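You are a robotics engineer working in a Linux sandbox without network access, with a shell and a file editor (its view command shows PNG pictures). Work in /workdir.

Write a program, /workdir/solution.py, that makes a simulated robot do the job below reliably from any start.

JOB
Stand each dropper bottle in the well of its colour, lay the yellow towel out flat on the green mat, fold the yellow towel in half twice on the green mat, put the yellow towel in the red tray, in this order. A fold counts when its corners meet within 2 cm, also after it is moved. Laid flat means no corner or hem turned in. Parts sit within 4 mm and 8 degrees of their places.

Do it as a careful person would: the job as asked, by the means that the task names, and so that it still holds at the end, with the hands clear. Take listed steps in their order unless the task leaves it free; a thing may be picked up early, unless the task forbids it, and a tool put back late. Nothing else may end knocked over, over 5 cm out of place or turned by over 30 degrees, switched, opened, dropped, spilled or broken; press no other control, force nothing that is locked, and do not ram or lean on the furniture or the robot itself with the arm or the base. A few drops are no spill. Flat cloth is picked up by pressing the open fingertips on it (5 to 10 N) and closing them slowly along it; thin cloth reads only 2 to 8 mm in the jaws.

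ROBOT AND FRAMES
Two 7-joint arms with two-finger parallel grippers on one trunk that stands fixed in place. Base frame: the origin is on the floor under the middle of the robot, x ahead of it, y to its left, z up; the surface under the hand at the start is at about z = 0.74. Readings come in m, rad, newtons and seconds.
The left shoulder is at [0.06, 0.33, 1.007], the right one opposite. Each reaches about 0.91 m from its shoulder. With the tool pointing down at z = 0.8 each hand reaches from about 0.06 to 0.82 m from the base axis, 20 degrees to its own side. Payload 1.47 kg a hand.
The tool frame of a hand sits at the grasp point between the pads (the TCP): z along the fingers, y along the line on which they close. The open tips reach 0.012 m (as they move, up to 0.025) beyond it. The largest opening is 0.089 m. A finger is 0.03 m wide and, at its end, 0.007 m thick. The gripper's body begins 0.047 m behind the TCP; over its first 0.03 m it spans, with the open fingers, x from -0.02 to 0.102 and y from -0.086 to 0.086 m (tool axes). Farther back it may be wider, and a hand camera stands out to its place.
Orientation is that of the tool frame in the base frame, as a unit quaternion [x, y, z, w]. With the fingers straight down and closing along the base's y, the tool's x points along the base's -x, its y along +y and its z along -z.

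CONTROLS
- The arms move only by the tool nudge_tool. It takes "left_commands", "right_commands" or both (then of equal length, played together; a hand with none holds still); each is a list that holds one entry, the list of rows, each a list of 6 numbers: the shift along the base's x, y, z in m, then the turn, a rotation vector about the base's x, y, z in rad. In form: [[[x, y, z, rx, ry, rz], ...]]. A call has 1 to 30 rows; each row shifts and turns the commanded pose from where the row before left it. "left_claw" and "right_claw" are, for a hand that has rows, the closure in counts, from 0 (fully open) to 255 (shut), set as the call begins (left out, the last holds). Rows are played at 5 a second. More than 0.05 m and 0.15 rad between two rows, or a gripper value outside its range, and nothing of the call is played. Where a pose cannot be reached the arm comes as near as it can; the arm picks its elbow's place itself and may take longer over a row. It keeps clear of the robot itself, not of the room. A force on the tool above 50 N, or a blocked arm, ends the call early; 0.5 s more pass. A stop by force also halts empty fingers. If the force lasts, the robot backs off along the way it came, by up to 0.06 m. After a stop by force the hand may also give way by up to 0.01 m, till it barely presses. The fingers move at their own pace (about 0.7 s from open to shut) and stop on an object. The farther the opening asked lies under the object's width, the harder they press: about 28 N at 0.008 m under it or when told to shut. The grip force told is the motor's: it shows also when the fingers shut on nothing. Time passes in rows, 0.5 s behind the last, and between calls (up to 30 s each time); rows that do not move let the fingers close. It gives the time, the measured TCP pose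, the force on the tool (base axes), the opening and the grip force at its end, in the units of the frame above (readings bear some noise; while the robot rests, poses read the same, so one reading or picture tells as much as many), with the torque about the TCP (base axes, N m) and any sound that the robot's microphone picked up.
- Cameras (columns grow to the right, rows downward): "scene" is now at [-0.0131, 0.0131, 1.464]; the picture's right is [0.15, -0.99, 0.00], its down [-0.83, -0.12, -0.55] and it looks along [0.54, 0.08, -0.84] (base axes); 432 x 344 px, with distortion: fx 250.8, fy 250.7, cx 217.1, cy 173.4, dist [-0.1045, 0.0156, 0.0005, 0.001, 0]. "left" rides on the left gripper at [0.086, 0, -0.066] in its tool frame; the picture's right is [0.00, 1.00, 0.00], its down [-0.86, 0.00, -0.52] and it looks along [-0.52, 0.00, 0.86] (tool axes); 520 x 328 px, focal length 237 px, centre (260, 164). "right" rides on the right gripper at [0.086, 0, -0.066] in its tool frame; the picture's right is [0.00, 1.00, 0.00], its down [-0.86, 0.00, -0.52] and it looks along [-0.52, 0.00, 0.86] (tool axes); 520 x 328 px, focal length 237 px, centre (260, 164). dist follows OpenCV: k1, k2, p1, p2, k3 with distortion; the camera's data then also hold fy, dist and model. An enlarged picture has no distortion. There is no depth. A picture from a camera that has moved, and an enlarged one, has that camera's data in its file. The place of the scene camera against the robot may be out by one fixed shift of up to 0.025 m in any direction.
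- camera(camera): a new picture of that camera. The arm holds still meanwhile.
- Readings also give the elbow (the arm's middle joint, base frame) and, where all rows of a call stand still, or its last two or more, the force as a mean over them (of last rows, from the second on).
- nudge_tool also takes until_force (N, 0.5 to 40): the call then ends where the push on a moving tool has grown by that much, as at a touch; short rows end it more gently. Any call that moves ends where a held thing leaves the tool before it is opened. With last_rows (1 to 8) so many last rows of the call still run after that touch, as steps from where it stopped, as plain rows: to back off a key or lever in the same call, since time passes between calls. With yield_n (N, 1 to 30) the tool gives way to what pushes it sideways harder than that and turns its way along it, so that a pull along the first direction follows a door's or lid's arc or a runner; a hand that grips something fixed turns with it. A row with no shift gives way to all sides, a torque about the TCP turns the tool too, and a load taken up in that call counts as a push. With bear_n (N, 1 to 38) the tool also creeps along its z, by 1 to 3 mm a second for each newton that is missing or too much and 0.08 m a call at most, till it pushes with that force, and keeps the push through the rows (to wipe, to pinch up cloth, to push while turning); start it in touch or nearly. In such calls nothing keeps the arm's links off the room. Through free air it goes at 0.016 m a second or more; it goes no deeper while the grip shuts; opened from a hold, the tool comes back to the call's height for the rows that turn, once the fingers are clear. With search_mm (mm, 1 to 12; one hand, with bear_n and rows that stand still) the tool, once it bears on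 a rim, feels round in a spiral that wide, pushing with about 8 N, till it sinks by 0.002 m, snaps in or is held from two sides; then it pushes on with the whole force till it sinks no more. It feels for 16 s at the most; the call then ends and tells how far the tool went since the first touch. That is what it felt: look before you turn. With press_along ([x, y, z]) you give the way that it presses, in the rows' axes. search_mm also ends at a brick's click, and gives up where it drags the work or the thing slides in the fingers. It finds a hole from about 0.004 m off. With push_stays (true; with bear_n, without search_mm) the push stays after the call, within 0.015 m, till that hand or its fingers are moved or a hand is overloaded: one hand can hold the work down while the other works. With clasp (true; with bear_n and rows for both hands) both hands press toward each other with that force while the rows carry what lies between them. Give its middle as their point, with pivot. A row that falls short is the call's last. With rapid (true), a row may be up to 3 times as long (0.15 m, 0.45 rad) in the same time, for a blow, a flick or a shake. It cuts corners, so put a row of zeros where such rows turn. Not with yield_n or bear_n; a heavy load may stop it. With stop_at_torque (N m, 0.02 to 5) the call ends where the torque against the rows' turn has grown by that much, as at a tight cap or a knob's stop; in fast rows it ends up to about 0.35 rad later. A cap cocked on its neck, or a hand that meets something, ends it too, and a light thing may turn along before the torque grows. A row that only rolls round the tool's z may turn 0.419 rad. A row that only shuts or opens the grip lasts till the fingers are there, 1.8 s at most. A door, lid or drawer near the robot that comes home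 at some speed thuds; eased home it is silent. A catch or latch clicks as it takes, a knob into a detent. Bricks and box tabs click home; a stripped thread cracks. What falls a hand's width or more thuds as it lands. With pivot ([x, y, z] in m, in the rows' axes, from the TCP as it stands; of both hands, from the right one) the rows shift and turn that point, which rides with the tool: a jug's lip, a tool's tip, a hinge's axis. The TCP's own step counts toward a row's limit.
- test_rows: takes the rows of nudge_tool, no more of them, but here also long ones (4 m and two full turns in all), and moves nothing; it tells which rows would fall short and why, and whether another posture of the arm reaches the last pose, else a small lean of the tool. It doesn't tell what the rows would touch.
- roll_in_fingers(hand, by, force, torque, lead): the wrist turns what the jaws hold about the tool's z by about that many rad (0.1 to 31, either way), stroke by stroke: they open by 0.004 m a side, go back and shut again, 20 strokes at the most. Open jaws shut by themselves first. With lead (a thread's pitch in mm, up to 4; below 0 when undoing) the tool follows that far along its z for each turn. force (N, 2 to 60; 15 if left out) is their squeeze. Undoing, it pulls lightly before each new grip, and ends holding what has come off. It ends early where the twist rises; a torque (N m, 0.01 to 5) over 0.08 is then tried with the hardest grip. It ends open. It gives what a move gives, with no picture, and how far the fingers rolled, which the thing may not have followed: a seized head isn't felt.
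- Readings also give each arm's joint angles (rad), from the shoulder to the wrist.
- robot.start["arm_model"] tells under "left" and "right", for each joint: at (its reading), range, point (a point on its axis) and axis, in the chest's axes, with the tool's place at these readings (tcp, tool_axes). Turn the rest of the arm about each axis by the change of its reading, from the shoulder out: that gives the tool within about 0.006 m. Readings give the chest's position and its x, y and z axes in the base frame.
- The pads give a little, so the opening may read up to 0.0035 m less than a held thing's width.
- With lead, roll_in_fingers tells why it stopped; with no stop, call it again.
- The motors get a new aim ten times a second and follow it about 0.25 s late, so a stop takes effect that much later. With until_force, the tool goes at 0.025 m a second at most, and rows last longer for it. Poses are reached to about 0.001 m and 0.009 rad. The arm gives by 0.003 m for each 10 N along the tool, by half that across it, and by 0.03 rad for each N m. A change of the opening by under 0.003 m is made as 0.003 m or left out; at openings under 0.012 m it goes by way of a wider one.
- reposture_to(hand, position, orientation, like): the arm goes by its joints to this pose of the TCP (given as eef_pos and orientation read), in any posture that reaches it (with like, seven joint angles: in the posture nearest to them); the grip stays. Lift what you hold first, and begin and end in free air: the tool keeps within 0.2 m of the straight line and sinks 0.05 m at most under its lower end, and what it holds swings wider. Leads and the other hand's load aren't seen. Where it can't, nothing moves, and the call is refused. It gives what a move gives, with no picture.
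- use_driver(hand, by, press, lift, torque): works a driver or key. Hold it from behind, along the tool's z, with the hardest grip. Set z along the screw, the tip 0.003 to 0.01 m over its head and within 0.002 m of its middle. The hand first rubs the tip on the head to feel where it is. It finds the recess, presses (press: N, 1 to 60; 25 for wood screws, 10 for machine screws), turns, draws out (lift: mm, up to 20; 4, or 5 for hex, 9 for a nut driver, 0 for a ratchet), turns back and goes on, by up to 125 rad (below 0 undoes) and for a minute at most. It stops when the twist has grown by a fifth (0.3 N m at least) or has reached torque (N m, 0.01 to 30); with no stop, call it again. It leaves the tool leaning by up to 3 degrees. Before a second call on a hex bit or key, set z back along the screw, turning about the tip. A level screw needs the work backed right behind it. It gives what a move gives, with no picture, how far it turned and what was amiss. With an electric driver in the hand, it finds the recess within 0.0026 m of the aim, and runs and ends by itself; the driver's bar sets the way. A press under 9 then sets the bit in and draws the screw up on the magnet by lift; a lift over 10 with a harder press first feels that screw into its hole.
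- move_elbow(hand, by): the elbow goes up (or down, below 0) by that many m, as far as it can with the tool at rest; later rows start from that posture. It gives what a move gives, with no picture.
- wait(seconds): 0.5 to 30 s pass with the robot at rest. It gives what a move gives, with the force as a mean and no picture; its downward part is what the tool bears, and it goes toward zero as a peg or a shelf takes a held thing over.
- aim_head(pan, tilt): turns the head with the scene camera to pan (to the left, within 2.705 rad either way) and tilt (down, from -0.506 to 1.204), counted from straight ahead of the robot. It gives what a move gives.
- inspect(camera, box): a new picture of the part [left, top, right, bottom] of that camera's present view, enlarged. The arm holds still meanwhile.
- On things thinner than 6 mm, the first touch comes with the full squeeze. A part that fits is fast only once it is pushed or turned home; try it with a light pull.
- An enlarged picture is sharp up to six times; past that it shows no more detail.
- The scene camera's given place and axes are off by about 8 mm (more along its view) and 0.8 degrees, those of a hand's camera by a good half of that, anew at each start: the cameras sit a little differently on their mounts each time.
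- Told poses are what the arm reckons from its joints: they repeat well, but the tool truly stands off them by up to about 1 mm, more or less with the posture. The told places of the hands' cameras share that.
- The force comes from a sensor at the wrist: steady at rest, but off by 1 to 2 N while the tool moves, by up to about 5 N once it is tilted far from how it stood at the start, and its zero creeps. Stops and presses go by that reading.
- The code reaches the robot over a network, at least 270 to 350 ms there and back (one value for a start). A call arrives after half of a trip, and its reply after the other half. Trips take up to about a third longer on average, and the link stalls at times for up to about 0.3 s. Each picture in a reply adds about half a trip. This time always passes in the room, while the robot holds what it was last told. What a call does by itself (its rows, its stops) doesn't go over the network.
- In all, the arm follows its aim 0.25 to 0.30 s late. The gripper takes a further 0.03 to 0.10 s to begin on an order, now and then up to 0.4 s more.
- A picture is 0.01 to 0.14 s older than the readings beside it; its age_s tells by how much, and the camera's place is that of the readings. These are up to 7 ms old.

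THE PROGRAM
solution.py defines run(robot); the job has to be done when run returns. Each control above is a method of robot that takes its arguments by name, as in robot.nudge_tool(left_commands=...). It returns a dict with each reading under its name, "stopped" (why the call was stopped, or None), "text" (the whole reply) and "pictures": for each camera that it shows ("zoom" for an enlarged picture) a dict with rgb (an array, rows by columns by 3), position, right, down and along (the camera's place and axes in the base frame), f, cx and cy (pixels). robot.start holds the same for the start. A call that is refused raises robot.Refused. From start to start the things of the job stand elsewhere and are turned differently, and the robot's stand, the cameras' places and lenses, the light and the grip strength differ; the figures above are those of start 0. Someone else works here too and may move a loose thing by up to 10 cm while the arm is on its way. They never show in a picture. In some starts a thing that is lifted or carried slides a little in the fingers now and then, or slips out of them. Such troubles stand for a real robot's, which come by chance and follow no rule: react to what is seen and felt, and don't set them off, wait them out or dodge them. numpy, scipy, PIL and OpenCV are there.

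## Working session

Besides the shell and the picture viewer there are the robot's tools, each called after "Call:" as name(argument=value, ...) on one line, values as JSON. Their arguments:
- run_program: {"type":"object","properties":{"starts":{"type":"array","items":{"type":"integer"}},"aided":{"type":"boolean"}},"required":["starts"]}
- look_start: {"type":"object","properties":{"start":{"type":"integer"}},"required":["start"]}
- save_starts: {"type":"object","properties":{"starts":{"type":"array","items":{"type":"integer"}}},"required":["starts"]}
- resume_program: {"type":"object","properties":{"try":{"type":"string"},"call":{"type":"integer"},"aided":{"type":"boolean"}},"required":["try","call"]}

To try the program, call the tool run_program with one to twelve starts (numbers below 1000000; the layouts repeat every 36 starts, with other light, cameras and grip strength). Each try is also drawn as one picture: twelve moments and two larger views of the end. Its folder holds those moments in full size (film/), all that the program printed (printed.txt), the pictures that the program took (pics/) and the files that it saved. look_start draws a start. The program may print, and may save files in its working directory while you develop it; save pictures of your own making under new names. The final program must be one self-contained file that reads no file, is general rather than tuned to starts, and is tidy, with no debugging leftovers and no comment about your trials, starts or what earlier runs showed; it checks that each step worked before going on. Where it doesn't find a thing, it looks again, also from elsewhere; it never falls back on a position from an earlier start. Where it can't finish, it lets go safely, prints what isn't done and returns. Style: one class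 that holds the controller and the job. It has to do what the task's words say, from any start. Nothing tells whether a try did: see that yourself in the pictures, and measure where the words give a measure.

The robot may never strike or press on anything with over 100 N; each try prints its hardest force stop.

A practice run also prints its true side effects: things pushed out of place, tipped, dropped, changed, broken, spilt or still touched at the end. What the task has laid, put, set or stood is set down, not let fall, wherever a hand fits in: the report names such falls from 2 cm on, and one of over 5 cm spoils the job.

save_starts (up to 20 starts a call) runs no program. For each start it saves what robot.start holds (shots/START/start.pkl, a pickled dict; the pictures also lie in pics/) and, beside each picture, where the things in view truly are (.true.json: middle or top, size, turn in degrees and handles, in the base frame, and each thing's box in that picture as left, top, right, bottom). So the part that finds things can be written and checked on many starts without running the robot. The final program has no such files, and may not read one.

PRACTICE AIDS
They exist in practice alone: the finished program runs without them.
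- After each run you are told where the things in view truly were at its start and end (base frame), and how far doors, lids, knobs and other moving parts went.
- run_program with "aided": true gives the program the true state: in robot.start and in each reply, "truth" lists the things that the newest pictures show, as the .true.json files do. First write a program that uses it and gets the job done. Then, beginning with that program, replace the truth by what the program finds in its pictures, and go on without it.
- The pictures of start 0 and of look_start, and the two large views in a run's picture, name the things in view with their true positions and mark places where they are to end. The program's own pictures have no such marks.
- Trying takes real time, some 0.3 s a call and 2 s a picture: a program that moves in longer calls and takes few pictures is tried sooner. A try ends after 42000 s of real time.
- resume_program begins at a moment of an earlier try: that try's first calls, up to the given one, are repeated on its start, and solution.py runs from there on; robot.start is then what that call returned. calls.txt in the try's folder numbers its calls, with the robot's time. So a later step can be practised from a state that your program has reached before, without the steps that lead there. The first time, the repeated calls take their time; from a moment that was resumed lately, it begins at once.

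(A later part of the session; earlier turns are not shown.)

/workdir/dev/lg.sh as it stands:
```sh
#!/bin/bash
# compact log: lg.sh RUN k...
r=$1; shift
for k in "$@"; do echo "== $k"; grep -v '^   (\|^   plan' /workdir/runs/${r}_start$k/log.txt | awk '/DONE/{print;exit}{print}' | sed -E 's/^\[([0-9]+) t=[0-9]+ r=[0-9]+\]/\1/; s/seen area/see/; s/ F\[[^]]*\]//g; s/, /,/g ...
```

```bash
cd /workdir; cat src/towel.py
```

```text
    # ------------------------------------------------------- seeing the towel

    def on_mat(self, points, margin=0.0):
        return (self.beyond(points, self.mat, self.mat_yaw, self.mat_size / 2) < -margin).all(-1)

    def cloth_mask(self, picture, points):
        """Which points of a raster show the towel."""
        colours = cv2.GaussianBlur(self.sample(picture, points), (3, 3), 0)
        warmth, redness, yellowness = (self.ratio(colours, *pair) for pair in ((RED, BLUE), (RED, GREEN), (GREEN, BLUE)))
        wood = ~self.on_mat(points, -0.01) & (redness > 0.02) & (redness < 0.2) & (yellowness > 0.05)
        if self.wood is None:
            self.wood = np.percentile(yellowness[wood], 35)
        yellow = (yellowness > self.wood + 0.1) & (np.abs(redness - 0.08) < 0.13)
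        yellow |= self.on_mat(points, 0.003) & (warmth > self.wood + 0.05)
        if 'stand' in self.boxes:
            yellow &= (self.beyond(points, *self.boxes['stand'][:3]) > 0).any(-1)
        return self.largest(ndimage.binary_opening(ndimage.binary_closing(yellow, iterations=2), iterations=1))

    def see_towel(self, centre):
        """Looks down on the towel and gives its shape; None if it is not there."""
        self.park('left')
        for _ in range(3):
            if not self.look_at('right', [*centre, self.mat_z], 0.45, (0, 0.3), (0.45, SIGHT, 0.6, 0.8)):
                return None
            picture = self.shoot('right')
            points = self.grid(centre, [0.3, 0.42], 0.001, self.mat_z + 0.002)
            self.wood = None
            mask = self.cloth_mask(picture, points)
            if mask.sum() < 4000:
                return None
            low, high = points[mask].min(0), points[mask].max(0)
            if self.in_sight(picture, points[mask]).all():
                picture = self.enlarge('right', list(product(*zip(low - 0.015, high + 0.015))))
                mask = self.cloth_mask(picture, points)
                break
            centre = (low + high)[:2] / 2
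        return self.shape(mask, points[0, 0, :2], picture)

    def find_towel(self, centre):
        """Looks for the towel where it should be, then all over the table."""
        for place in (centre, *(self.mat + np.array([(0, 0), (-0.05, -0.35), (0.25, -0.25), (0.25, 0), (-0.05, 0.2)]))):
            towel = self.see_towel(place)
            if towel:
                return towel
            self.park('right')
        return None

    def shape(self, mask, origin, picture):
        """Mask, outline (anticlockwise, in steps of 1 mm), area and middle of the cloth."""
        contour = max(cv2.findContours(mask.astype(np.uint8), cv2.RETR_EXTERNAL, cv2.CHAIN_APPROX_NONE)[0], key=len)
        line = ndimage.gaussian_filter1d(contour[:, 0, ::-1].astype(float), 1.5, axis=0, mode='wrap')
        if cv2.contourArea(np.float32(line), True) < 0:
            line = line[::-1]
        run = np.r_[0, np.cumsum(np.linalg.norm(np.diff(line, axis=0), axis=1))]
        line = np.column_stack([np.interp(np.arange(0, run[-1]), run, column) for column in line.T])
        return dict(mask=mask, origin=origin, outline=origin + line / 1000, area=mask.sum() / 1e6,
                    middle=origin + np.argwhere(mask).mean(0) / 1000, picture=picture)

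    @staticmethod
    def covers(towel, places):
        cells = np.moveaxis((places - towel['origin']) * 1000, -1, 0)
        return ndimage.map_coordinates(towel['mask'].astype(np.float32), cells, order=1)

    @staticmethod
    def bulge(line):
        """How far a line strays from its chord."""
        chord = line[-1] - line[0]
        return np.abs((line - line[0]) @ [chord[1], -chord[0]]).max() / (np.linalg.norm(chord) + 1e-9)

    def tips(self, towel):
        """The points of the outline that jut out, each rated for being a true corner."""
        line = towel['outline']

        def angles(span):
            ahead, behind = (np.roll(line, k, 0) - line for k in (-span, span))
            return (self.heading(behind.T) - self.heading(ahead.T)) % (2 * np.pi)

        near, far = angles(8), angles(22)
        blend = near + far
        found = []
        for k in np.flatnonzero((blend == ndimage.minimum_filter1d(blend, 41, mode='wrap')) & (far < 2.5)):
            ahead, behind = (line[(k + sign * np.arange(3, 45)) % len(line)] for sign in (1, -1))
            crooked = self.bulge(ahead) + self.bulge(behind)
            odd = (max(far[k] - 1.65, (1.5 - far[k]) / 3, 0) / 0.35) ** 2 + (max(near[k] - 1.85, 0) / 0.35) ** 2
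            inward = self.heading(self.unit(ahead[22] - line[k]) + self.unit(behind[22] - line[k]))
            found.append(dict(index=k, place=line[k], inward=inward, angle=far[k],
                              rating=1 / (1 + odd + (crooked / 0.008) ** 2)))
        return found

    def corner_indices(self, towel):
        """Where a squarish outline has its corners."""
        yaw = self.rectangle(towel['outline'])[2]
        return (towel['outline'] @ self.towards(yaw + CORNER_ANGLES)).argmax(0)

    def corners(self, towel):
        return towel['outline'][self.corner_indices(towel)]

    def measure(self, towel):
        """The sides (left one first), how far the outline strays from them, and the bluntest corner."""
        line, indices = towel['outline'], self.corner_indices(towel)
        corners = line[indices]
        stray = max(abs(cv2.pointPolygonTest(np.float32(corners), point, True)) for point in line[::4].tolist())
        ahead, behind = (self.unit(line[(indices + by) % len(line)] - corners) for by in (15, -15))
        return np.linalg.norm(np.roll(corners, -1, 0) - corners, axis=1), stray, np.arccos((ahead * behind).sum(1).min())

    def is_open(self, towel):
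        """Whether the towel shows its full square, with no corner or hem turned in."""
        sides, stray, bluntest = self.measure(towel)
        return towel['area'] > 0.96 * TOWEL_SIDE ** 2 and sides.min() > 0.95 * TOWEL_SIDE and stray < 0.009 and bluntest < 2.08

    # ----------------------------------------------------- handling the towel

    def pinch_pose(self, place, yaw, tilt, opening):
        """The tool pose whose finger tips rest on the mat either side of a place."""
        pose = self.frame([*place, self.mat_z], yaw, tilt)
        return self.moved(pose, pose[:3, :3] @ [0.015 * np.sign(tilt), 0, -self.tip_reach(opening)])

    def pinches(self, towel, tip, best_swing):
        """Tool poses that pinch the cloth close to a tip with both fingers on it, and their costs."""
        offsets, pad = np.linspace(-0.02, 0.02, 21), np.linspace(-0.015, 0.015, 11)
        options = []
        for swing in (-1, 0, 1):
            closing = tip['inward'] + swing * min(tip['angle'], 1.7) / 2
            along, across = self.towards(closing), self.towards(closing + np.pi / 2)
            places = tip['place'] + PINCH_INSET * along + offsets[:, None] * across
            cover = np.min([self.covers(towel, places[:, None] + pad[:, None] * across + side * (PINCH / 2 + 0.004) * along).mean(1)
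                            for side in (-1, 1)], 0)
            best = np.argmax(np.minimum(cover, 0.9) - 8 * np.abs(offsets))
            for flip, tilt in product((1, -1), (0, -0.25, 0.25, -0.5, 0.5)):
                options.append((self.pinch_pose(places[best], closing + flip * np.pi / 2, tilt, PINCH),
                                6 * max(0.7 - cover[best], 0) + (1.5 + 3 * (towel['area'] > 0.06)) * (swing != best_swing) + 1.5 * abs(tilt)))
        return options

    def load(self, hand, free):
        """The upward force on the finger tips, and how far off their middle it acts along the tool's y."""
        pose, force = self.pose(hand), self.force(hand) - free[hand + '_ft_force']
        torque = np.subtract(self.state[hand + '_ft_torque'], free[hand + '_ft_torque'])
        torque -= np.cross(self.tip_reach(self.width(hand)) * pose[:3, 2], force)
        return force[2], torque @ np.cross(pose[:3, 1], UP) / max(force[2], 1.0)

    def bear(self, hands, rows, force, shifts=None, **options):
        """Pushes the hands down with a force for so many rows, which share their shifts."""
        steps = {hand: np.tile(np.r_[shifts[hand] if shifts else (0, 0), 0, 0, 0, 0] / rows, (rows, 1)) for hand in hands}
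        return self.play(steps, bear_n=force, press_along=DOWN, **options)

    def press(self, hands, force):
        """Presses the open finger tips down from just above, rolling the hands till both fingers bear."""
        free, rolls = self.state, dict.fromkeys(hands, 0.0)
        self.bear(hands, 9, force)
        for _ in range(6):
            rows, ready = {hand: np.zeros((3, 6)) for hand in hands}, True
            for hand in hands:
                load, offset = self.load(hand, free)
                if load < 0.6 * force:
                    ready = False
                elif abs(offset) > 0.33 * self.width(hand):
                    grow = 1.6 if rolls[hand] * offset > 0 else 0.5
                    rolls[hand] = np.sign(offset) * min(grow * abs(rolls[hand]) or 0.02, 0.06)
                    rows[hand][0, 3:] = rolls[hand] * np.cross(self.pose(hand)[:3, 1], UP)
                    ready = False
            if ready or not self.play(rows, bear_n=force, press_along=DOWN):
                break

    def pinch(self, grips, width=PINCH):
        """Presses the open finger tips on the cloth and shuts them; True if all hands hold it."""
        for opening in (width, width + 0.014):
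            if not self.move({hand: [self.moved(grip, 0.022 * UP)] for hand, grip in grips.items()},
                             speed=0.15, settle=2, opening=opening):
                return False
            self.press(grips, 10)
            for share in (0.5, 0):
                self.bear(grips, 2, 10, opening=share * opening)
            grips = {hand: grip for hand, grip in grips.items() if self.width(hand) < 0.0015}
            if not grips:
                return True
            self.shift(grips, 0.03 * UP)
        return False

    def holds_cloth(self, hands):
        return all(self.width(hand) > 0.0008 for hand in hands)

    def work_finger(self, outs, openings, force, free=None):
        """Changes the opening under pressure while the finger away from each hand's out stays put.

        Given the readings in free air, it also rolls the hands so that both fingers keep bearing.
        """
        for opening in openings:
            rows = {}
            for hand, out in outs.items():
                pose, width = self.pose(hand), self.width(hand)
                closing = self.unit(pose[:2, 1])
                rows[hand] = np.array([[*(closing * np.sign(closing @ out) * (opening - width) / 2),
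                                        self.tip_reach(opening) - self.tip_reach(width), 0, 0, 0]])
                if free and width > 0.02:
                    load, offset = self.load(hand, free)
                    rows[hand][0, 3:] = 0.03 * np.clip(offset / width, -0.5, 0.5) * np.cross(pose[:3, 1], UP)
            self.play(rows, opening=opening, bear_n=force, press_along=DOWN)

    def let_go(self, outs, free):
        """Presses the pinched cloth down, draws the pinch out flat towards outs and lifts the fingers off."""
        self.bear(outs, 4, 6)
        self.work_finger(outs, np.linspace(0.016, 0.086, 6), 6, free)
        self.bear(outs, 4, 5, {hand: 0.02 * out for hand, out in outs.items()})
        self.leave({hand: [self.moved(self.pose(hand), 0.04 * UP)] for hand in outs})
        self.rise(outs, 0.14)

    def give_up(self, hands):
        """Lowers whatever cloth the hands still hold onto the mat, lets go of it and clears them away."""
        holding = [hand for hand in hands if 0.0008 < self.width(hand) < 0.02]
        lifted = [hand for hand in holding if self.pose(hand)[2, 3] > self.mat_z + 0.07]
        if len(lifted) == 1:
            for hand in set(hands) - set(lifted):
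                self.stay([hand], 2, opening=PINCH)
                self.park(hand)
        if lifted:
            heights = {hand: self.pose(hand)[2, 3] - self.mat_z - 0.025 for hand in lifted}
            self.move({hand: [self.held_at(hand, self.pose(hand), self.mat + [0, SIDE[hand] * aside], height)
                              for aside, height in ((0.1 * len(lifted) - 0.1, heights[hand]), (0.11, 0.015))]
                       for hand in lifted}, speed=0.15)
        self.stay(hands, 2, opening=PINCH)
        self.leave({hand: [self.moved(self.pose(hand), 0.03 * UP)] for hand in hands})
        self.rise(hands)

    def slide(self, corners, shifts):
        """Draws the towel along with shut finger tips on its two leading corners, which unrolls its rear hem."""
        inwards = self.unit(corners.mean(0) - corners)
        leading = sorted(np.argsort(inwards @ shifts.mean(0))[:2], key=lambda k: -corners[k, 1])
        aims = list(product(np.radians(np.arange(-90, 91, 30)), (0, 0.3, 0.55, 0.8)))
        for pair in (leading, leading[::-1]):
            choices, strokes = {}, {}
            for hand, k in zip(HANDS, pair):
                strokes[hand] = shifts[k] + 0.003 * self.unit(corners[k] - corners[pair].mean(0))
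                poses = [self.pinch_pose(corners[k] + 0.04 * inwards[k], yaw, tilt, 0) for yaw, tilt in aims]
                choices[hand] = ([[self.moved(pose, [*(share * strokes[hand]), height])
                                   for share, height in ((0, 0.07), (0, 0.012), (1, 0), (1, 0.07))] for pose in poses],
                                 [0.1 * abs(yaw) + tilt for yaw, tilt in aims])
            plan = self.plan(choices)
            if plan and self.enter(plan, 0):
                self.move({hand: plan[hand]['path'][1:2] for hand in HANDS}, speed=0.15, settle=1)
                self.bear(HANDS, 7, 6)
                self.bear(HANDS, int(np.linalg.norm(shifts[pair], axis=1).max() / 0.008) + 1, 6, strokes)
                self.leave({hand: [self.moved(self.pose(hand), 0.07 * UP)] for hand in HANDS}, 0.15)
                return True
        return False

    def held_at(self, hand, grip, place, height, turn=0.0):
        """The pose that takes the finger tips of a grip to a place, turned about the upright."""
        pose = self.moved(grip, turn=turn * UP, to=[*place, self.mat_z + height + 0.025])
        for _ in range(2):
            pose = self.in_reach(hand, pose)
            lowest = 0.025 * pose[:3, 2] - [0, 0, 0.015 * abs(pose[2, 0])]
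            pose[:3, 3] = np.array([*place, self.mat_z + height]) - lowest
        return pose

    def trail(self, grips, ideal):
        """Lifts the towel with one of the grips and draws it out across the mat, turned as near ideally as can be."""
        way, lane = np.array([0, -1.0]), self.mat - [0.03, 0]
        paths, costs = [], []
        for (grip, cost), turn in product(grips, {ideal, ideal / 2, 0.0}):
            paths.append([self.moved(grip, 0.09 * UP), grip, self.held_at('right', grip, grip[:2, 3], 0.2),
                          self.held_at('right', grip, lane - 0.13 * way, 0.34, turn / 2),
                          self.held_at('right', grip, lane + 0.06 * way, 0.07, turn),
                          self.held_at('right', grip, lane + 0.13 * way, 0.008, turn)])
            costs.append(cost + 0.5 * abs(turn - ideal))
        plan = self.plan({'right': (paths, costs)})
        if plan is None:
            return False
        path = plan['right']['path']
        if (self.enter(plan, PINCH) and self.pinch({'right': path[1]}) and self.move({'right': path[2:4]}, settle=2)
                and self.holds_cloth(plan)):
            self.move({'right': path[4:]})
        self.give_up(plan)
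        return True

    def spread_plan(self, towel, pair):
        """Plans to lift two tips (left hand's first), stretch them and draw the towel down along x.

        The towel trails towards way, which is 1 for away from the robot, and is laid short of the mat's
        middle. The hands land going backwards, so that the hem below them points outwards.
        """
        span = pair[0]['place'] - pair[1]['place']
        way = np.sign((towel['middle'] - pair[0]['place']) @ [span[1], -span[0]])
        narrow, wide = np.clip(np.linalg.norm(span) / 2 - 0.015, 0.075, 0.17), TOWEL_SIDE / 2 - 0.013
        shoulder = self.model['right']['point'][0]
        farthest = shoulder[0] + np.sqrt(UPRIGHT_REACH ** 2 - (self.mat[1] - wide - shoulder[1]) ** 2) - 0.087
        centre = max(self.mat[0] - 0.05, 0.39) if way > 0 else np.clip(self.mat[0] + 0.05, 0.5, farthest)
        start = min(0.23, 0.86 - centre) if way > 0 else 0.23
        choices = {}
        for hand, tip in zip(HANDS, pair):
            side = SIDE[hand]
            turn = self.wrapped(self.heading([way, -side]) - tip['inward'])
            grips, costs = zip(*self.pinches(towel, tip, way * side))
            choices[hand] = ([[self.moved(grip, 0.07 * UP), grip, self.held_at(hand, grip, grip[:2, 3], 0.1)] + [
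                self.held_at(hand, grip, [centre + along * way, self.mat[1] + side * aside], height, turn)
                for along, aside, height in ((0.08, narrow, 0.29), (start, wide, 0.28), (start - 0.05, wide, 0.23),
                                             (0.03, wide, 0.09), (-0.066, wide, 0.027), (-0.03, wide, 0.014),
                                             (-0.026, wide, 0.004), (-0.087, wide, 0.004), (-0.087, wide, 0.11))]
                              for grip in grips], costs)
        return self.plan(choices), way

    def spread(self, plan, way):
        """Carries out a spread_plan; False if the cloth got away."""
        paths = {hand: plan[hand]['path'] for hand in HANDS}
        if (self.enter(plan, PINCH) and self.pinch({hand: paths[hand][1] for hand in HANDS})
                and self.move({hand: paths[hand][2:3] for hand in HANDS}, speed=0.15) and self.holds_cloth(HANDS)
                and self.move({hand: paths[hand][3:4] for hand in HANDS}, speed=0.2, settle=2)):
            self.move({hand: [self.moved(self.pose(hand), [0, self.mat[1] + limit - self.pose(hand)[1, 3], 0])]
                       for hand, limit in zip(HANDS, (0.18, -0.18))}, speed=0.025, until_force=2.5)
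            tips = {hand: (self.pose(hand) @ [0, 0, 0.02, 1])[1] for hand in HANDS}
            apart, wide = min(tips['left'] - tips['right'] - 0.005, TOWEL_SIDE), TOWEL_SIDE / 2 - 0.013
            paths = {hand: [self.moved(pose, [0, SIDE[hand] * (apart / 2 - wide), 0]) for pose in paths[hand]] for hand in HANDS}
            if (self.holds_cloth(HANDS) and self.move({hand: paths[hand][4:6] for hand in HANDS}, speed=0.2)
                    and self.move({hand: paths[hand][6:8] for hand in HANDS}, speed=0.15)):
                free = self.state
                self.move({hand: paths[hand][8:10] for hand in HANDS}, speed=0.05)
                self.let_go(dict.fromkeys(HANDS, np.array([-way, 0])), free)
                return True
        self.give_up(HANDS)
        return False

    def pairs(self, towel):
        """Pairs of tips, the likeliest to be neighbouring corners first; those just used come late."""
        line, rated = towel['outline'], []
        for a, b in combinations(self.tips(towel), 2):
            apart = np.linalg.norm(a['place'] - b['place'])
            arcs = (line[a['index']:b['index'] + 1], np.r_[line[b['index']:], line[:a['index'] + 1]])
            crooked = min(self.bulge(arc) for arc in arcs)
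            score = (0.15 + a['rating']) * (0.15 + b['rating']) * (0.5 + 0.5 / (1 + (crooked / 0.03) ** 2))
            score *= np.interp(apart, [0.07, 0.09, 0.27, 0.31, 0.33], [0, 0.5, 1, 1, 0.25])
            for places, tip in product(self.used, (a, b)):
                if np.linalg.norm(places - tip['place'], axis=1).min() < 0.06:
                    score *= 0.6 if towel['area'] < 0.06 else 0.3
            if score > 0:
                rated.append((score, a, b))
        return sorted(rated, key=lambda entry: -entry[0])

    def fetch(self, towel):
        """Takes the towel to the mat by a place well away from its outline and from the tray's rim."""
        places = towel['origin'] + np.argwhere(towel['mask']) / 1000
        room = ndimage.distance_transform_edt(towel['mask'])[towel['mask']] / 1000
        if self.tray is not None:
            room = np.minimum(room, np.abs(self.beyond(places, *self.boxes['tray'][:3]).max(-1)) - 0.025)
            self.mind_tray(0.0)
        self.trail([(self.pinch_pose(places[room.argmax()], yaw, tilt, PINCH), tilt)
                    for yaw, tilt in product((0, -0.5, 0.5), (0, 0.3, 0.55, 0.8))], 0.0)
        self.mind_tray()

    def open_out(self, towel):
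        """Spreads the towel by two of its tips, or else draws it out by one."""
        for _, a, b in self.pairs(towel)[:5]:
            plans = [(plan, way) for plan, way in (self.spread_plan(towel, pair) for pair in ((a, b), (b, a))) if plan]
            if plans:
                plan, way = min(plans, key=lambda entry: sum(option['cost'] for option in entry[0].values()))
                if self.spread(plan, way):
                    self.trailing = way
                    self.used = [np.array([self.pose(hand)[:2, 3] + [-0.05 * way, 0.013 * SIDE[hand]] for hand in HANDS])]
                else:
                    self.used.append(np.array([a['place'], b['place']]))
                return
        self.used = []
        if not any(self.trail(self.pinches(towel, tip, 0), self.wrapped(np.pi / 2 - tip['inward']))
                   for tip in sorted(self.tips(towel), key=lambda tip: -tip['rating'])):
            self.fetch(towel)

    def slide_shifts(self, towel, corners):
        """How the corners are best slid: onto the mat's middle, on to unroll a hem, or back into reach."""
        if self.is_open(towel):
            return self.mat + TOWEL_SIDE * 0.7 * self.towards(self.mat_yaw + CORNER_ANGLES).T - corners
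        way = self.trailing or (-1 if corners[:, 0].max() > UPRIGHT_REACH + 0.07 else 0)
        run = max(0.06 * way, min(self.front_x - 0.013 - corners[:, 0].min(), 0))
        return np.tile([run, 0], (4, 1)) if towel['area'] > 0.068 and abs(run) > 0.025 else None

    def flatten(self, towel):
        """One go at getting the towel flat and onto the middle of the mat."""
        corners = self.corners(towel)
        shifts, self.trailing = self.slide_shifts(towel, corners), 0
        if shifts is not None and self.slide(corners, shifts):
            self.used = [places + shifts.mean(0) for places in self.used]
        else:
            self.open_out(towel)
        return self.mat - [0.02, 0.01]

    def lies_flat(self, towel):
        return self.is_open(towel) and self.on_mat(towel['outline'], 0.004).all()
```

```bash
cd /workdir; cat src/fold.py src/tail.py
```

```text
    # ---------------------------------------------------------------- folding

    def crease_ends(self, towel, first):
        """Where a line that halves two opposite sides meets the outline."""
        corners = np.roll(self.corners(towel), -first, 0)
        a, b = (corners[0] + corners[1]) / 2, (corners[2] + corners[3]) / 2
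        line = a + np.linspace(-0.2, 1.2, 400)[:, None] * (b - a)
        return line[self.covers(towel, line) > 0.5][[0, -1]]

    def edge_grips(self, end, out, leans):
        """Pinch poses just inside an edge that close along it, leaning outwards, and their costs."""
        return [(self.pinch_pose(end - out * (0.016 - 0.008 * np.sign(lean)), self.heading(flip * out), -flip * lean, CREASE_PINCH),
                 0.5 * rank) for flip, (rank, lean) in product((1, -1), enumerate(leans))]

    def lay_path(self, hand, grip, crease, centre, way, low):
        """Lifts a hand's end of a crease, draws the hanging halves along way onto centre, and leaves."""
        held = grip[:2, 3] + 0.025 * grip[:2, 2]
        across = np.array([-way[1], way[0]])
        across *= np.sign(across @ (crease[0] - crease[1]))
        turn = self.wrapped(self.heading(across) - self.heading(crease[0] - crease[1]))
        place = centre + across * ((held - crease.mean(0)) @ self.unit(crease[0] - crease[1]))
        path = [self.held_at(hand, grip, held, low + 0.142)] + [
            self.held_at(hand, grip, place + along * way, low + height, turn)
            for along, height in ((-0.2, 0.125), (-0.07, 0.088), (0.025, 0.03), (0.058, 0.0))]
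        return path + [self.in_reach(hand, self.moved(path[-1], [*(along * way + SIDE[hand] * apart * across), height]))
                       for along, apart, height in ((0.035, 0, 0.03), (0.04, 0.04, 0.1))]

    def lay_fold(self, plan):
        """Runs the lay_paths that end a plan; the opened fingers stroke the crease over as they leave."""
        paths = {hand: plan[hand]['path'][-7:] for hand in HANDS}
        if not (self.move({hand: paths[hand][:2] for hand in HANDS}, speed=0.15, settle=2) and self.holds_cloth(HANDS)
                and self.move({hand: paths[hand][2:5] for hand in HANDS}, speed=0.12)):
            return False
        self.stay(HANDS, 2, opening=0.03)
        self.leave({hand: paths[hand][5:] for hand in HANDS})
        return True

    def fold_once(self, towel):
        """Lifts the towel by the middles of its side hems and lays it down, the crease towards the robot."""
        way = -self.towards(self.mat_yaw)
        crease = self.crease_ends(towel, 0)
        centre = self.mat + way * np.clip(self.mat[0] - 0.57, -0.08, 0.05)
        choices = {}
        for hand, end in zip(HANDS, crease):
            grips, costs = zip(*self.edge_grips(end, self.unit(end - crease.mean(0)), (0, 0.2, -0.2, 0.35)))
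            choices[hand] = ([[self.moved(grip, 0.08 * UP), grip, *self.lay_path(hand, grip, crease, centre, way, 0.008)]
                              for grip in grips], costs)
        plan = self.plan(choices)
        if plan and not (self.enter(plan, CREASE_PINCH) and self.pinch({hand: plan[hand]['path'][1] for hand in HANDS}, CREASE_PINCH)
                         and self.lay_fold(plan)):
            self.give_up(HANDS)
        return centre

    def is_halved(self, towel):
        """Whether the towel lies as a neat half on the mat; layers that miss each other would widen it."""
        sides, stray, _ = self.measure(towel)
        return (np.abs(sides - [0.148, 0.297, 0.148, 0.297]).max() < 0.012 and stray < 0.011
                and self.on_mat(towel['outline'], -0.01).all())

    def take_ridge(self, path):
        """Shuts the left hand on both layers of the ridge, reaching deeper if it gets only one."""
        for depth in (0.0, 0.012):
            self.move({'left': [self.moved(path[-1], -depth * UP)]}, speed=0.12)
            self.stay(['left'], 3, opening=0)
            if self.width('left') > TWO_LAYERS:
                return self.shift(['left'], depth * UP, speed=0.05)
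            self.stay(['left'], 2, opening=0.07)
        return False

    def fold_again(self, towel):
        """The right hand raises a ridge from the spine, the left takes it at the open edge, and both lay it down."""
        way = self.towards(self.mat_yaw - np.pi / 2)
        crease = self.crease_ends(towel, 1)
        out = self.unit(crease[1] - crease[0])
        draw = np.array([*(0.05 * out), 0.0])
        centre = np.clip([0.55, 0.03], self.mat - [0.085, 0.075], self.mat + [0.08, -0.02])
        choices = {}
        for hand, end, leans in zip(HANDS, crease, ((0, 0.15, -0.15), (0.45, 0.55, 0.35, 0.65))):
            grips, costs = zip(*self.edge_grips(end, -SIDE[hand] * out, leans))
            if hand == 'right':
                shifts = [draw + 0.08 * UP, 0 * UP, 0.025 * UP + draw / 4, *[draw + 0.052 * UP] * 3]
            else:
                shifts = [*[0.1 * UP] * 4, draw + 0.1 * UP, draw + 0.033 * UP]
            paths = [[self.moved(grip, shift) for shift in shifts] for grip in grips]
            choices[hand] = ([path + self.lay_path(hand, path[-1], crease + draw[:2], centre, way, shifts[-1][2] - 0.015)
                              for path in paths], costs)
        plan = self.plan(choices)
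        if plan:
            left, right = (plan[hand]['path'] for hand in HANDS)
            if not (self.enter(plan, CREASE_PINCH) and self.pinch({'right': right[1]}, CREASE_PINCH)
                    and self.move({'right': right[2:4]}, speed=0.08) and self.move({'left': left[4:5]}, speed=0.12, opening=0.07)
                    and self.take_ridge(left[:6]) and self.lay_fold(plan)):
                self.give_up(HANDS)
        self.spine = way
        return centre

    def is_quartered(self, towel):
        sides, stray, _ = self.measure(towel)
        return np.abs(sides - 0.15).max() < 0.018 and stray < 0.01

    # --------------------------------------------------------------- the tray

    def find_tray(self):
        """Finds the red tray with the right hand's camera."""
        centres = [] if self.tray is None else [self.tray]
        for centre in centres + list(self.mat + np.array([(0.2, -0.3), (-0.05, -0.4), (0.3, -0.05)])):
            if not self.look_at('right', [*centre, self.table_z], 0.4, (0, -0.4, 0.4), (SIGHT, 0.55, 0.8, 1.0)):
                continue
            picture, points = self.shoot('right'), self.grid(centre, 0.35, 0.002, self.table_z + TRAY_HEIGHT)
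            colours = self.sample(picture, points)
            red = (self.ratio(colours, RED, GREEN) > 0.27) & (np.abs(self.ratio(colours, GREEN, BLUE)) < 0.25)
            red = self.largest(ndimage.binary_opening(red, iterations=1))
            if red.any():
                middle, sides, yaw = self.rectangle(points[red])
                if np.abs(sides - TRAY_SIDE).max() < 0.035:
                    self.tray, self.tray_yaw = middle, yaw
                    self.mind_tray()
                    return True
        return False

    def mind_tray(self, margin=0.02):
        """Has plans keep so far above the tray; with no margin the fingers may reach into it."""
        if self.tray is not None:
            self.boxes['tray'] = (self.tray, self.tray_yaw, TRAY_SIDE / 2, TRAY_HEIGHT + margin)

    def stow_plan(self, spine, out):
        """Plans to pinch the spine, one finger on the mat beyond it, and to draw the towel in over the tray's rim."""
        paths, costs = [], []
        for flip, lean, quarter, skew in product((1, -1), (0, 0.3, 0.55, 0.75), range(4), (0, 0.25, -0.25)):
            way = self.towards(self.tray_yaw + quarter * np.pi / 2 + skew)
            turn = self.wrapped(self.heading(way) - self.heading(out))
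            if abs(turn) < 1.7:
                along = np.array([-out[1], out[0], 0])
                grip = self.pinch_pose(spine - 0.008 * out, self.heading(flip * along), lean * np.sign(flip * along[0]), CREASE_PINCH)
                grip = self.moved(grip, turn=0.14 * along)
                offset = Rotation.from_rotvec(turn * UP).apply(grip[:3, 3] - [*spine, 0])
                paths.append([self.moved(grip, 0.08 * UP), grip, self.moved(grip, [*(0.01 * out), 0.045])] + [
                    self.moved(grip, offset, turn * UP, to=[*(self.tray + run * way), height])
                    for run, height in ((-0.145, 0.055), (-0.045, 0.06), (0.035, 0.05), (0.067, 0.014), (0.067, 0.09))])
                costs.append(3 * lean + 6 * abs(skew) + 0.7 * abs(turn))
        self.mind_tray(0.0)
        plan = self.plan({'right': (paths, costs)})
        self.mind_tray()
        return plan

    def stow(self, towel):
        """Takes the folded towel into the tray by its spine."""
        ends = np.r_[self.crease_ends(towel, 0), self.crease_ends(towel, 1)]
        k = np.argmax(ends @ self.spine)
        out = self.unit(ends[k] - ends[k ^ 1])
        plan = self.find_tray() and self.stow_plan(ends[k], out)
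        if not plan or not self.enter(plan, CREASE_PINCH):
            return towel['middle']
        path = plan['right']['path']
        self.move({'right': [self.moved(path[1], 0.025 * UP)]}, speed=0.15)
        self.bear(plan, 12, 10)
        self.work_finger({'right': out}, (0.035, 0.027, 0.019, 0.012), 10)
        self.bear(plan, 2, 10, opening=0)
        if not (self.holds_cloth(plan) and self.move({'right': path[2:3]}, speed=0.1) and self.holds_cloth(plan)
                and self.move({'right': path[3:6]}, speed=0.12)):
            self.give_up(plan)
            return towel['middle']
        self.move({'right': path[6:7]}, speed=0.05, until_force=4)
        self.stay(plan, 3, opening=0.035)
        self.leave({'right': [self.moved(self.pose('right'), 0.08 * UP)]})
        self.spine = self.unit((path[5] - path[3])[:2, 3])
        return self.tray

    def is_stowed(self, towel):
        return (self.is_quartered(towel) and self.tray is not None
                and (self.beyond(towel['outline'], *self.boxes['tray'][:3]) < 0.004).all())

    # ---------------------------------------------------------------- the job

    def treat_towel(self):
        """Checks the towel after each go at a step, and starts over where one has spoilt it."""
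        steps = ((self.flatten, self.lies_flat), (self.fold_once, self.is_halved),
                 (self.fold_again, self.is_quartered), (self.stow, self.is_stowed))
        self.boxes['stand'] = (self.stand, self.stand_yaw, STAND_HALF, STAND_HEIGHT)
        self.clutter = 0.03
        self.park('left')
        self.find_tray()
        towel, step, goes = self.find_towel(self.mat + [-0.08, -0.27]), 0, 0
        for _ in range(45):
            if towel is None or step == len(steps):
                return
            act, check = steps[step]
            self.park('right')
            towel, goes = self.find_towel(act(towel)), goes + 1
            if towel and check(towel):
                step, goes = step + 1, 0
            elif towel and step and (goes > 2 or not steps[step - 1][1](towel)):
                step, goes, self.used = 0, 0, []
            self.done = 1 + step

    def work(self):
        """Does the job's steps in their order, and reports those that are not done."""
        try:
            if (self.survey() or self.survey()) and self.rack_bottles():
                self.done = 1
                self.treat_towel()
        except Exception as error:
            print('Stopped by', repr(error))
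            if self.holds_bottle():
                self.set_bottle_down(len(WELLS) - 1)
            self.give_up(HANDS)
        for hand in HANDS:
            self.park(hand)
        for step in STEPS[self.done:]:
            print('Not done:', step)


def run(robot):
    Job(robot).work()
```

```bash
cd /workdir; W=170 dev/lg.sh 028 21 | grep -v 'well shift' | head -70
```

```text
== 21
28 survey True [0.61,0.025] 0.475 -0.226
34 stand True ([0.12,0.275],np.float64(0.001))
43 found 11+0/11 {'purple': 2,'white': 3,'orange': 2,'blue': 3,'pink': 4,'red': 1,'black': 1,'yellow': 1,'green': 5,'teal': 1,'brown': 4}{}
45 aim white err [-0.9,-0.3] moved [-4.2,-1.2] tilt 0.00
48 FAILED white (array([0.525,0.383,0.753]),90) | l [0.523,0.321,0.919] w0.0097
53 stand True ([0.12,0.275],np.float64(0.001))
63 found 10+1/11 {'purple': 3,'orange': 2,'blue': 3,'red': 2,'pink': 4,'yellow': 1,'black': 3,'teal': 2,'green': 4,'brown': 4}{'white': ([0.524,0.382,0.753],(array([0.525
65 aim black err [-0.5,-0.1] moved [1.2,-2.0] tilt 0.01
73   touch after 9.5/14
78   touch after 3.2/12
82 aim brown err [-0.6,0.4] moved [-3.9,2.5] tilt 0.00
87 DROPPED
87 FAILED brown (array([0.406,0.379,0.778]),0) | l [0.432,0.377,0.859] w0.0099
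92 stand True ([0.12,0.275],np.float64(0.001))
102 found 9+1/10 {'purple': 2,'orange': 3,'blue': 2,'red': 2,'pink': 4,'yellow': 1,'brown': 4,'green': 3,'teal': 1}{'white': ([0.524,0.383,0.753],(array([0.525,0.383,0.75
104 aim brown err [-0.2,-0.1] moved [-4.5,0.0] tilt 0.01
114   touch after 3.4/12
118 aim pink err [-0.9,-0.0] moved [-5.2,0.1] tilt 0.01
128   touch after 3.0/12
132 aim purple err [-0.8,-0.3] moved [-1.1,-2.2] tilt 0.00
142   touch after 3.1/12
146 aim blue err [-0.3,-0.5] moved [-2.6,-1.4] tilt 0.49
149 FAILED blue (array([0.765,0.46 ,0.752]),89) | l [0.724,0.418,0.932] w0.0099
153 stand True ([0.12,0.275],np.float64(0.0))
163 found 5+2/7 {'orange': 2,'red': 3,'yellow': 1,'green': 1,'teal': 2}{'white': ([0.524,0.382,0.753],(array([0.525,0.383,0.753]),90)),'blue': ([0.768,0.458,0.753],(array
165 aim teal err [-0.3,0.5] moved [-1.6,1.6] tilt 0.24
170 DROPPED
170 FAILED teal (array([0.615,0.232,0.753]),90) | l [0.591,0.252,0.858] w0.0099
175 stand True ([0.12,0.275],np.float64(0.001))
183 found 4+3/7 {'orange': 1,'red': 1,'yellow': 1,'green': 1}{'white': ([0.524,0.38,0.753],(array([0.525,0.383,0.753]),90)),'blue': ([0.769,0.456,0.753],(array([0.765,0.4
185 aim green err [-0.1,0.2] moved [0.6,1.3] tilt 0.25
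195   touch after 3.0/12
199 aim yellow err [-0.5,0.4] moved [-0.8,-0.5] tilt 0.25
209   touch after 2.7/12
213 aim orange err [-0.2,-0.2] moved [-0.5,-1.1] tilt 0.25
218 DROPPED
218 FAILED orange (array([0.475,0.41 ,0.753]),90) | l [0.482,0.389,0.858] w0.0099
223 stand True ([0.12,0.275],np.float64(0.001))
231 found 1+4/5 {'red': 2}{'white': ([0.648,0.357,0.753],(array([0.648,0.36 ,0.752]),90)),'orange': ([0.476,0.408,0.753],(array([0.475,0.41 ,0.753]),90)),'blue': ([0.769,
233 aim red err [-0.1,-0.6] moved [-1.4,-1.5] tilt 0.25
243   touch after 0.5/12
247 aim fallen white err [-0.5,0.1,0.8] axis 81 {'name': 'white dropper bottle','centre': [0.648,0.36,0.752],'size': [0.025,0.025,0.077],'yaw': -9.0,'tilt': 90,'foot_top_
247 righted white False standing False
252 stand True ([0.12,0.275],np.float64(0.0))
260 found 0+4/4 {}{'orange': ([0.476,0.407,0.753],(array([0.475,0.41 ,0.753]),90)),'teal': ([0.618,0.232,0.753],(array([0.615,0.232,0.753]),90)),'blue': ([0.769,0.457,0.7
262 aim fallen white err [-3.5,-13.9,0.8] axis -92 {'name': 'white dropper bottle','centre': [0.648,0.36,0.752],'size': [0.025,0.025,0.077],'yaw': -9.0,'tilt': 90,'foot_t
268 righted white False standing False
273 stand True ([0.123,0.275],np.float64(-0.03))
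283 found 0+4/4 {}{'white': ([0.64,0.341,0.753],(array([0.648,0.352,0.752]),90)),'orange': ([0.476,0.408,0.753],(array([0.475,0.41 ,0.753]),90)),'teal': ([0.618,0.232,0.7
285 aim fallen white err [-0.9,0.1,0.8] axis 65 {'name': 'white dropper bottle','centre': [0.648,0.352,0.752],'size': [0.025,0.025,0.077],'yaw': -25.0,'tilt': 90,'foot_to
285 righted white False standing False
290 stand True ([0.123,0.275],np.float64(-0.03))
298 found 1+3/4 {'white': 27}{'orange': ([0.476,0.407,0.753],(array([0.475,0.41 ,0.753]),90)),'blue': ([0.768,0.455,0.753],(array([0.765,0.46 ,0.752]),89)),'teal': ([0.61
300 aim white NONE tilt 0.00
300 FAILED white (array([0.648,0.352,0.752]),90) | l [0.634,0.329,0.911] w0.0324
305 stand True ([0.123,0.275],np.float64(-0.03))
313 found 1+3/4 {'white': 17}{'orange': ([0.476,0.407,0.753],(array([0.475,0.41 ,0.753]),90)),'teal': ([0.619,0.232,0.753],(array([0.615,0.232,0.753]),90)),'blue': ([0.76
315 aim white err [3.6,-25.5] moved [13.3,-11.4] tilt 0.00
317 FAILED white (array([0.648,0.352,0.752]),90) | l [0.651,0.326,0.819] w0.0103
322 stand True ([0.123,0.275],np.float64(-0.03))
330 found 0+4/4 {}{'orange': ([0.476,0.407,0.753],(array([0.475,0.41 ,0.753]),90)),'blue': ([0.769,0.455,0.753],(array([0.765,0.46 ,0.752]),89)),'teal': ([0.619,0.232,0.7
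332 aim fallen white err [-6.5,-12.3,0.8] axis -115 {'name': 'white dropper bottle','centre': [0.648,0.352,0.752],'size': [0.025,0.025,0.077],'yaw': -25.0,'tilt': 90,'foo
332 righted white False standing False
337 stand True ([0.123,0.275],np.float64(-0.03))
345 found 0+4/4 {}{'orange': ([0.476,0.407,0.753],(array([0.475,0.41 ,0.753]),90)),'teal': ([0.617,0.231,0.753],(array([0.615,0.232,0.753]),90)),'blue': ([0.768,0.455,0.7
347 aim fallen white err [-0.9,-0.1,0.8] axis 65 {'name': 'white dropper bottle','centre': [0.648,0.352,0.752],'size': [0.025,0.025,0.077],'yaw': -25.0,'tilt': 90,'foot_t
347 righted white False standing False
352 stand True ([0.123,0.275],np.float64(-0.03))
376 found 2+2/4 {'teal': 8,'white': 9}{'blue': ([0.765,0.463,0.753],(array([0.765,0.46 ,0.752]),89)),'orange': ([0.476,0.408,0.753],(array([0.475,0.41 ,0.753]),90))}
```

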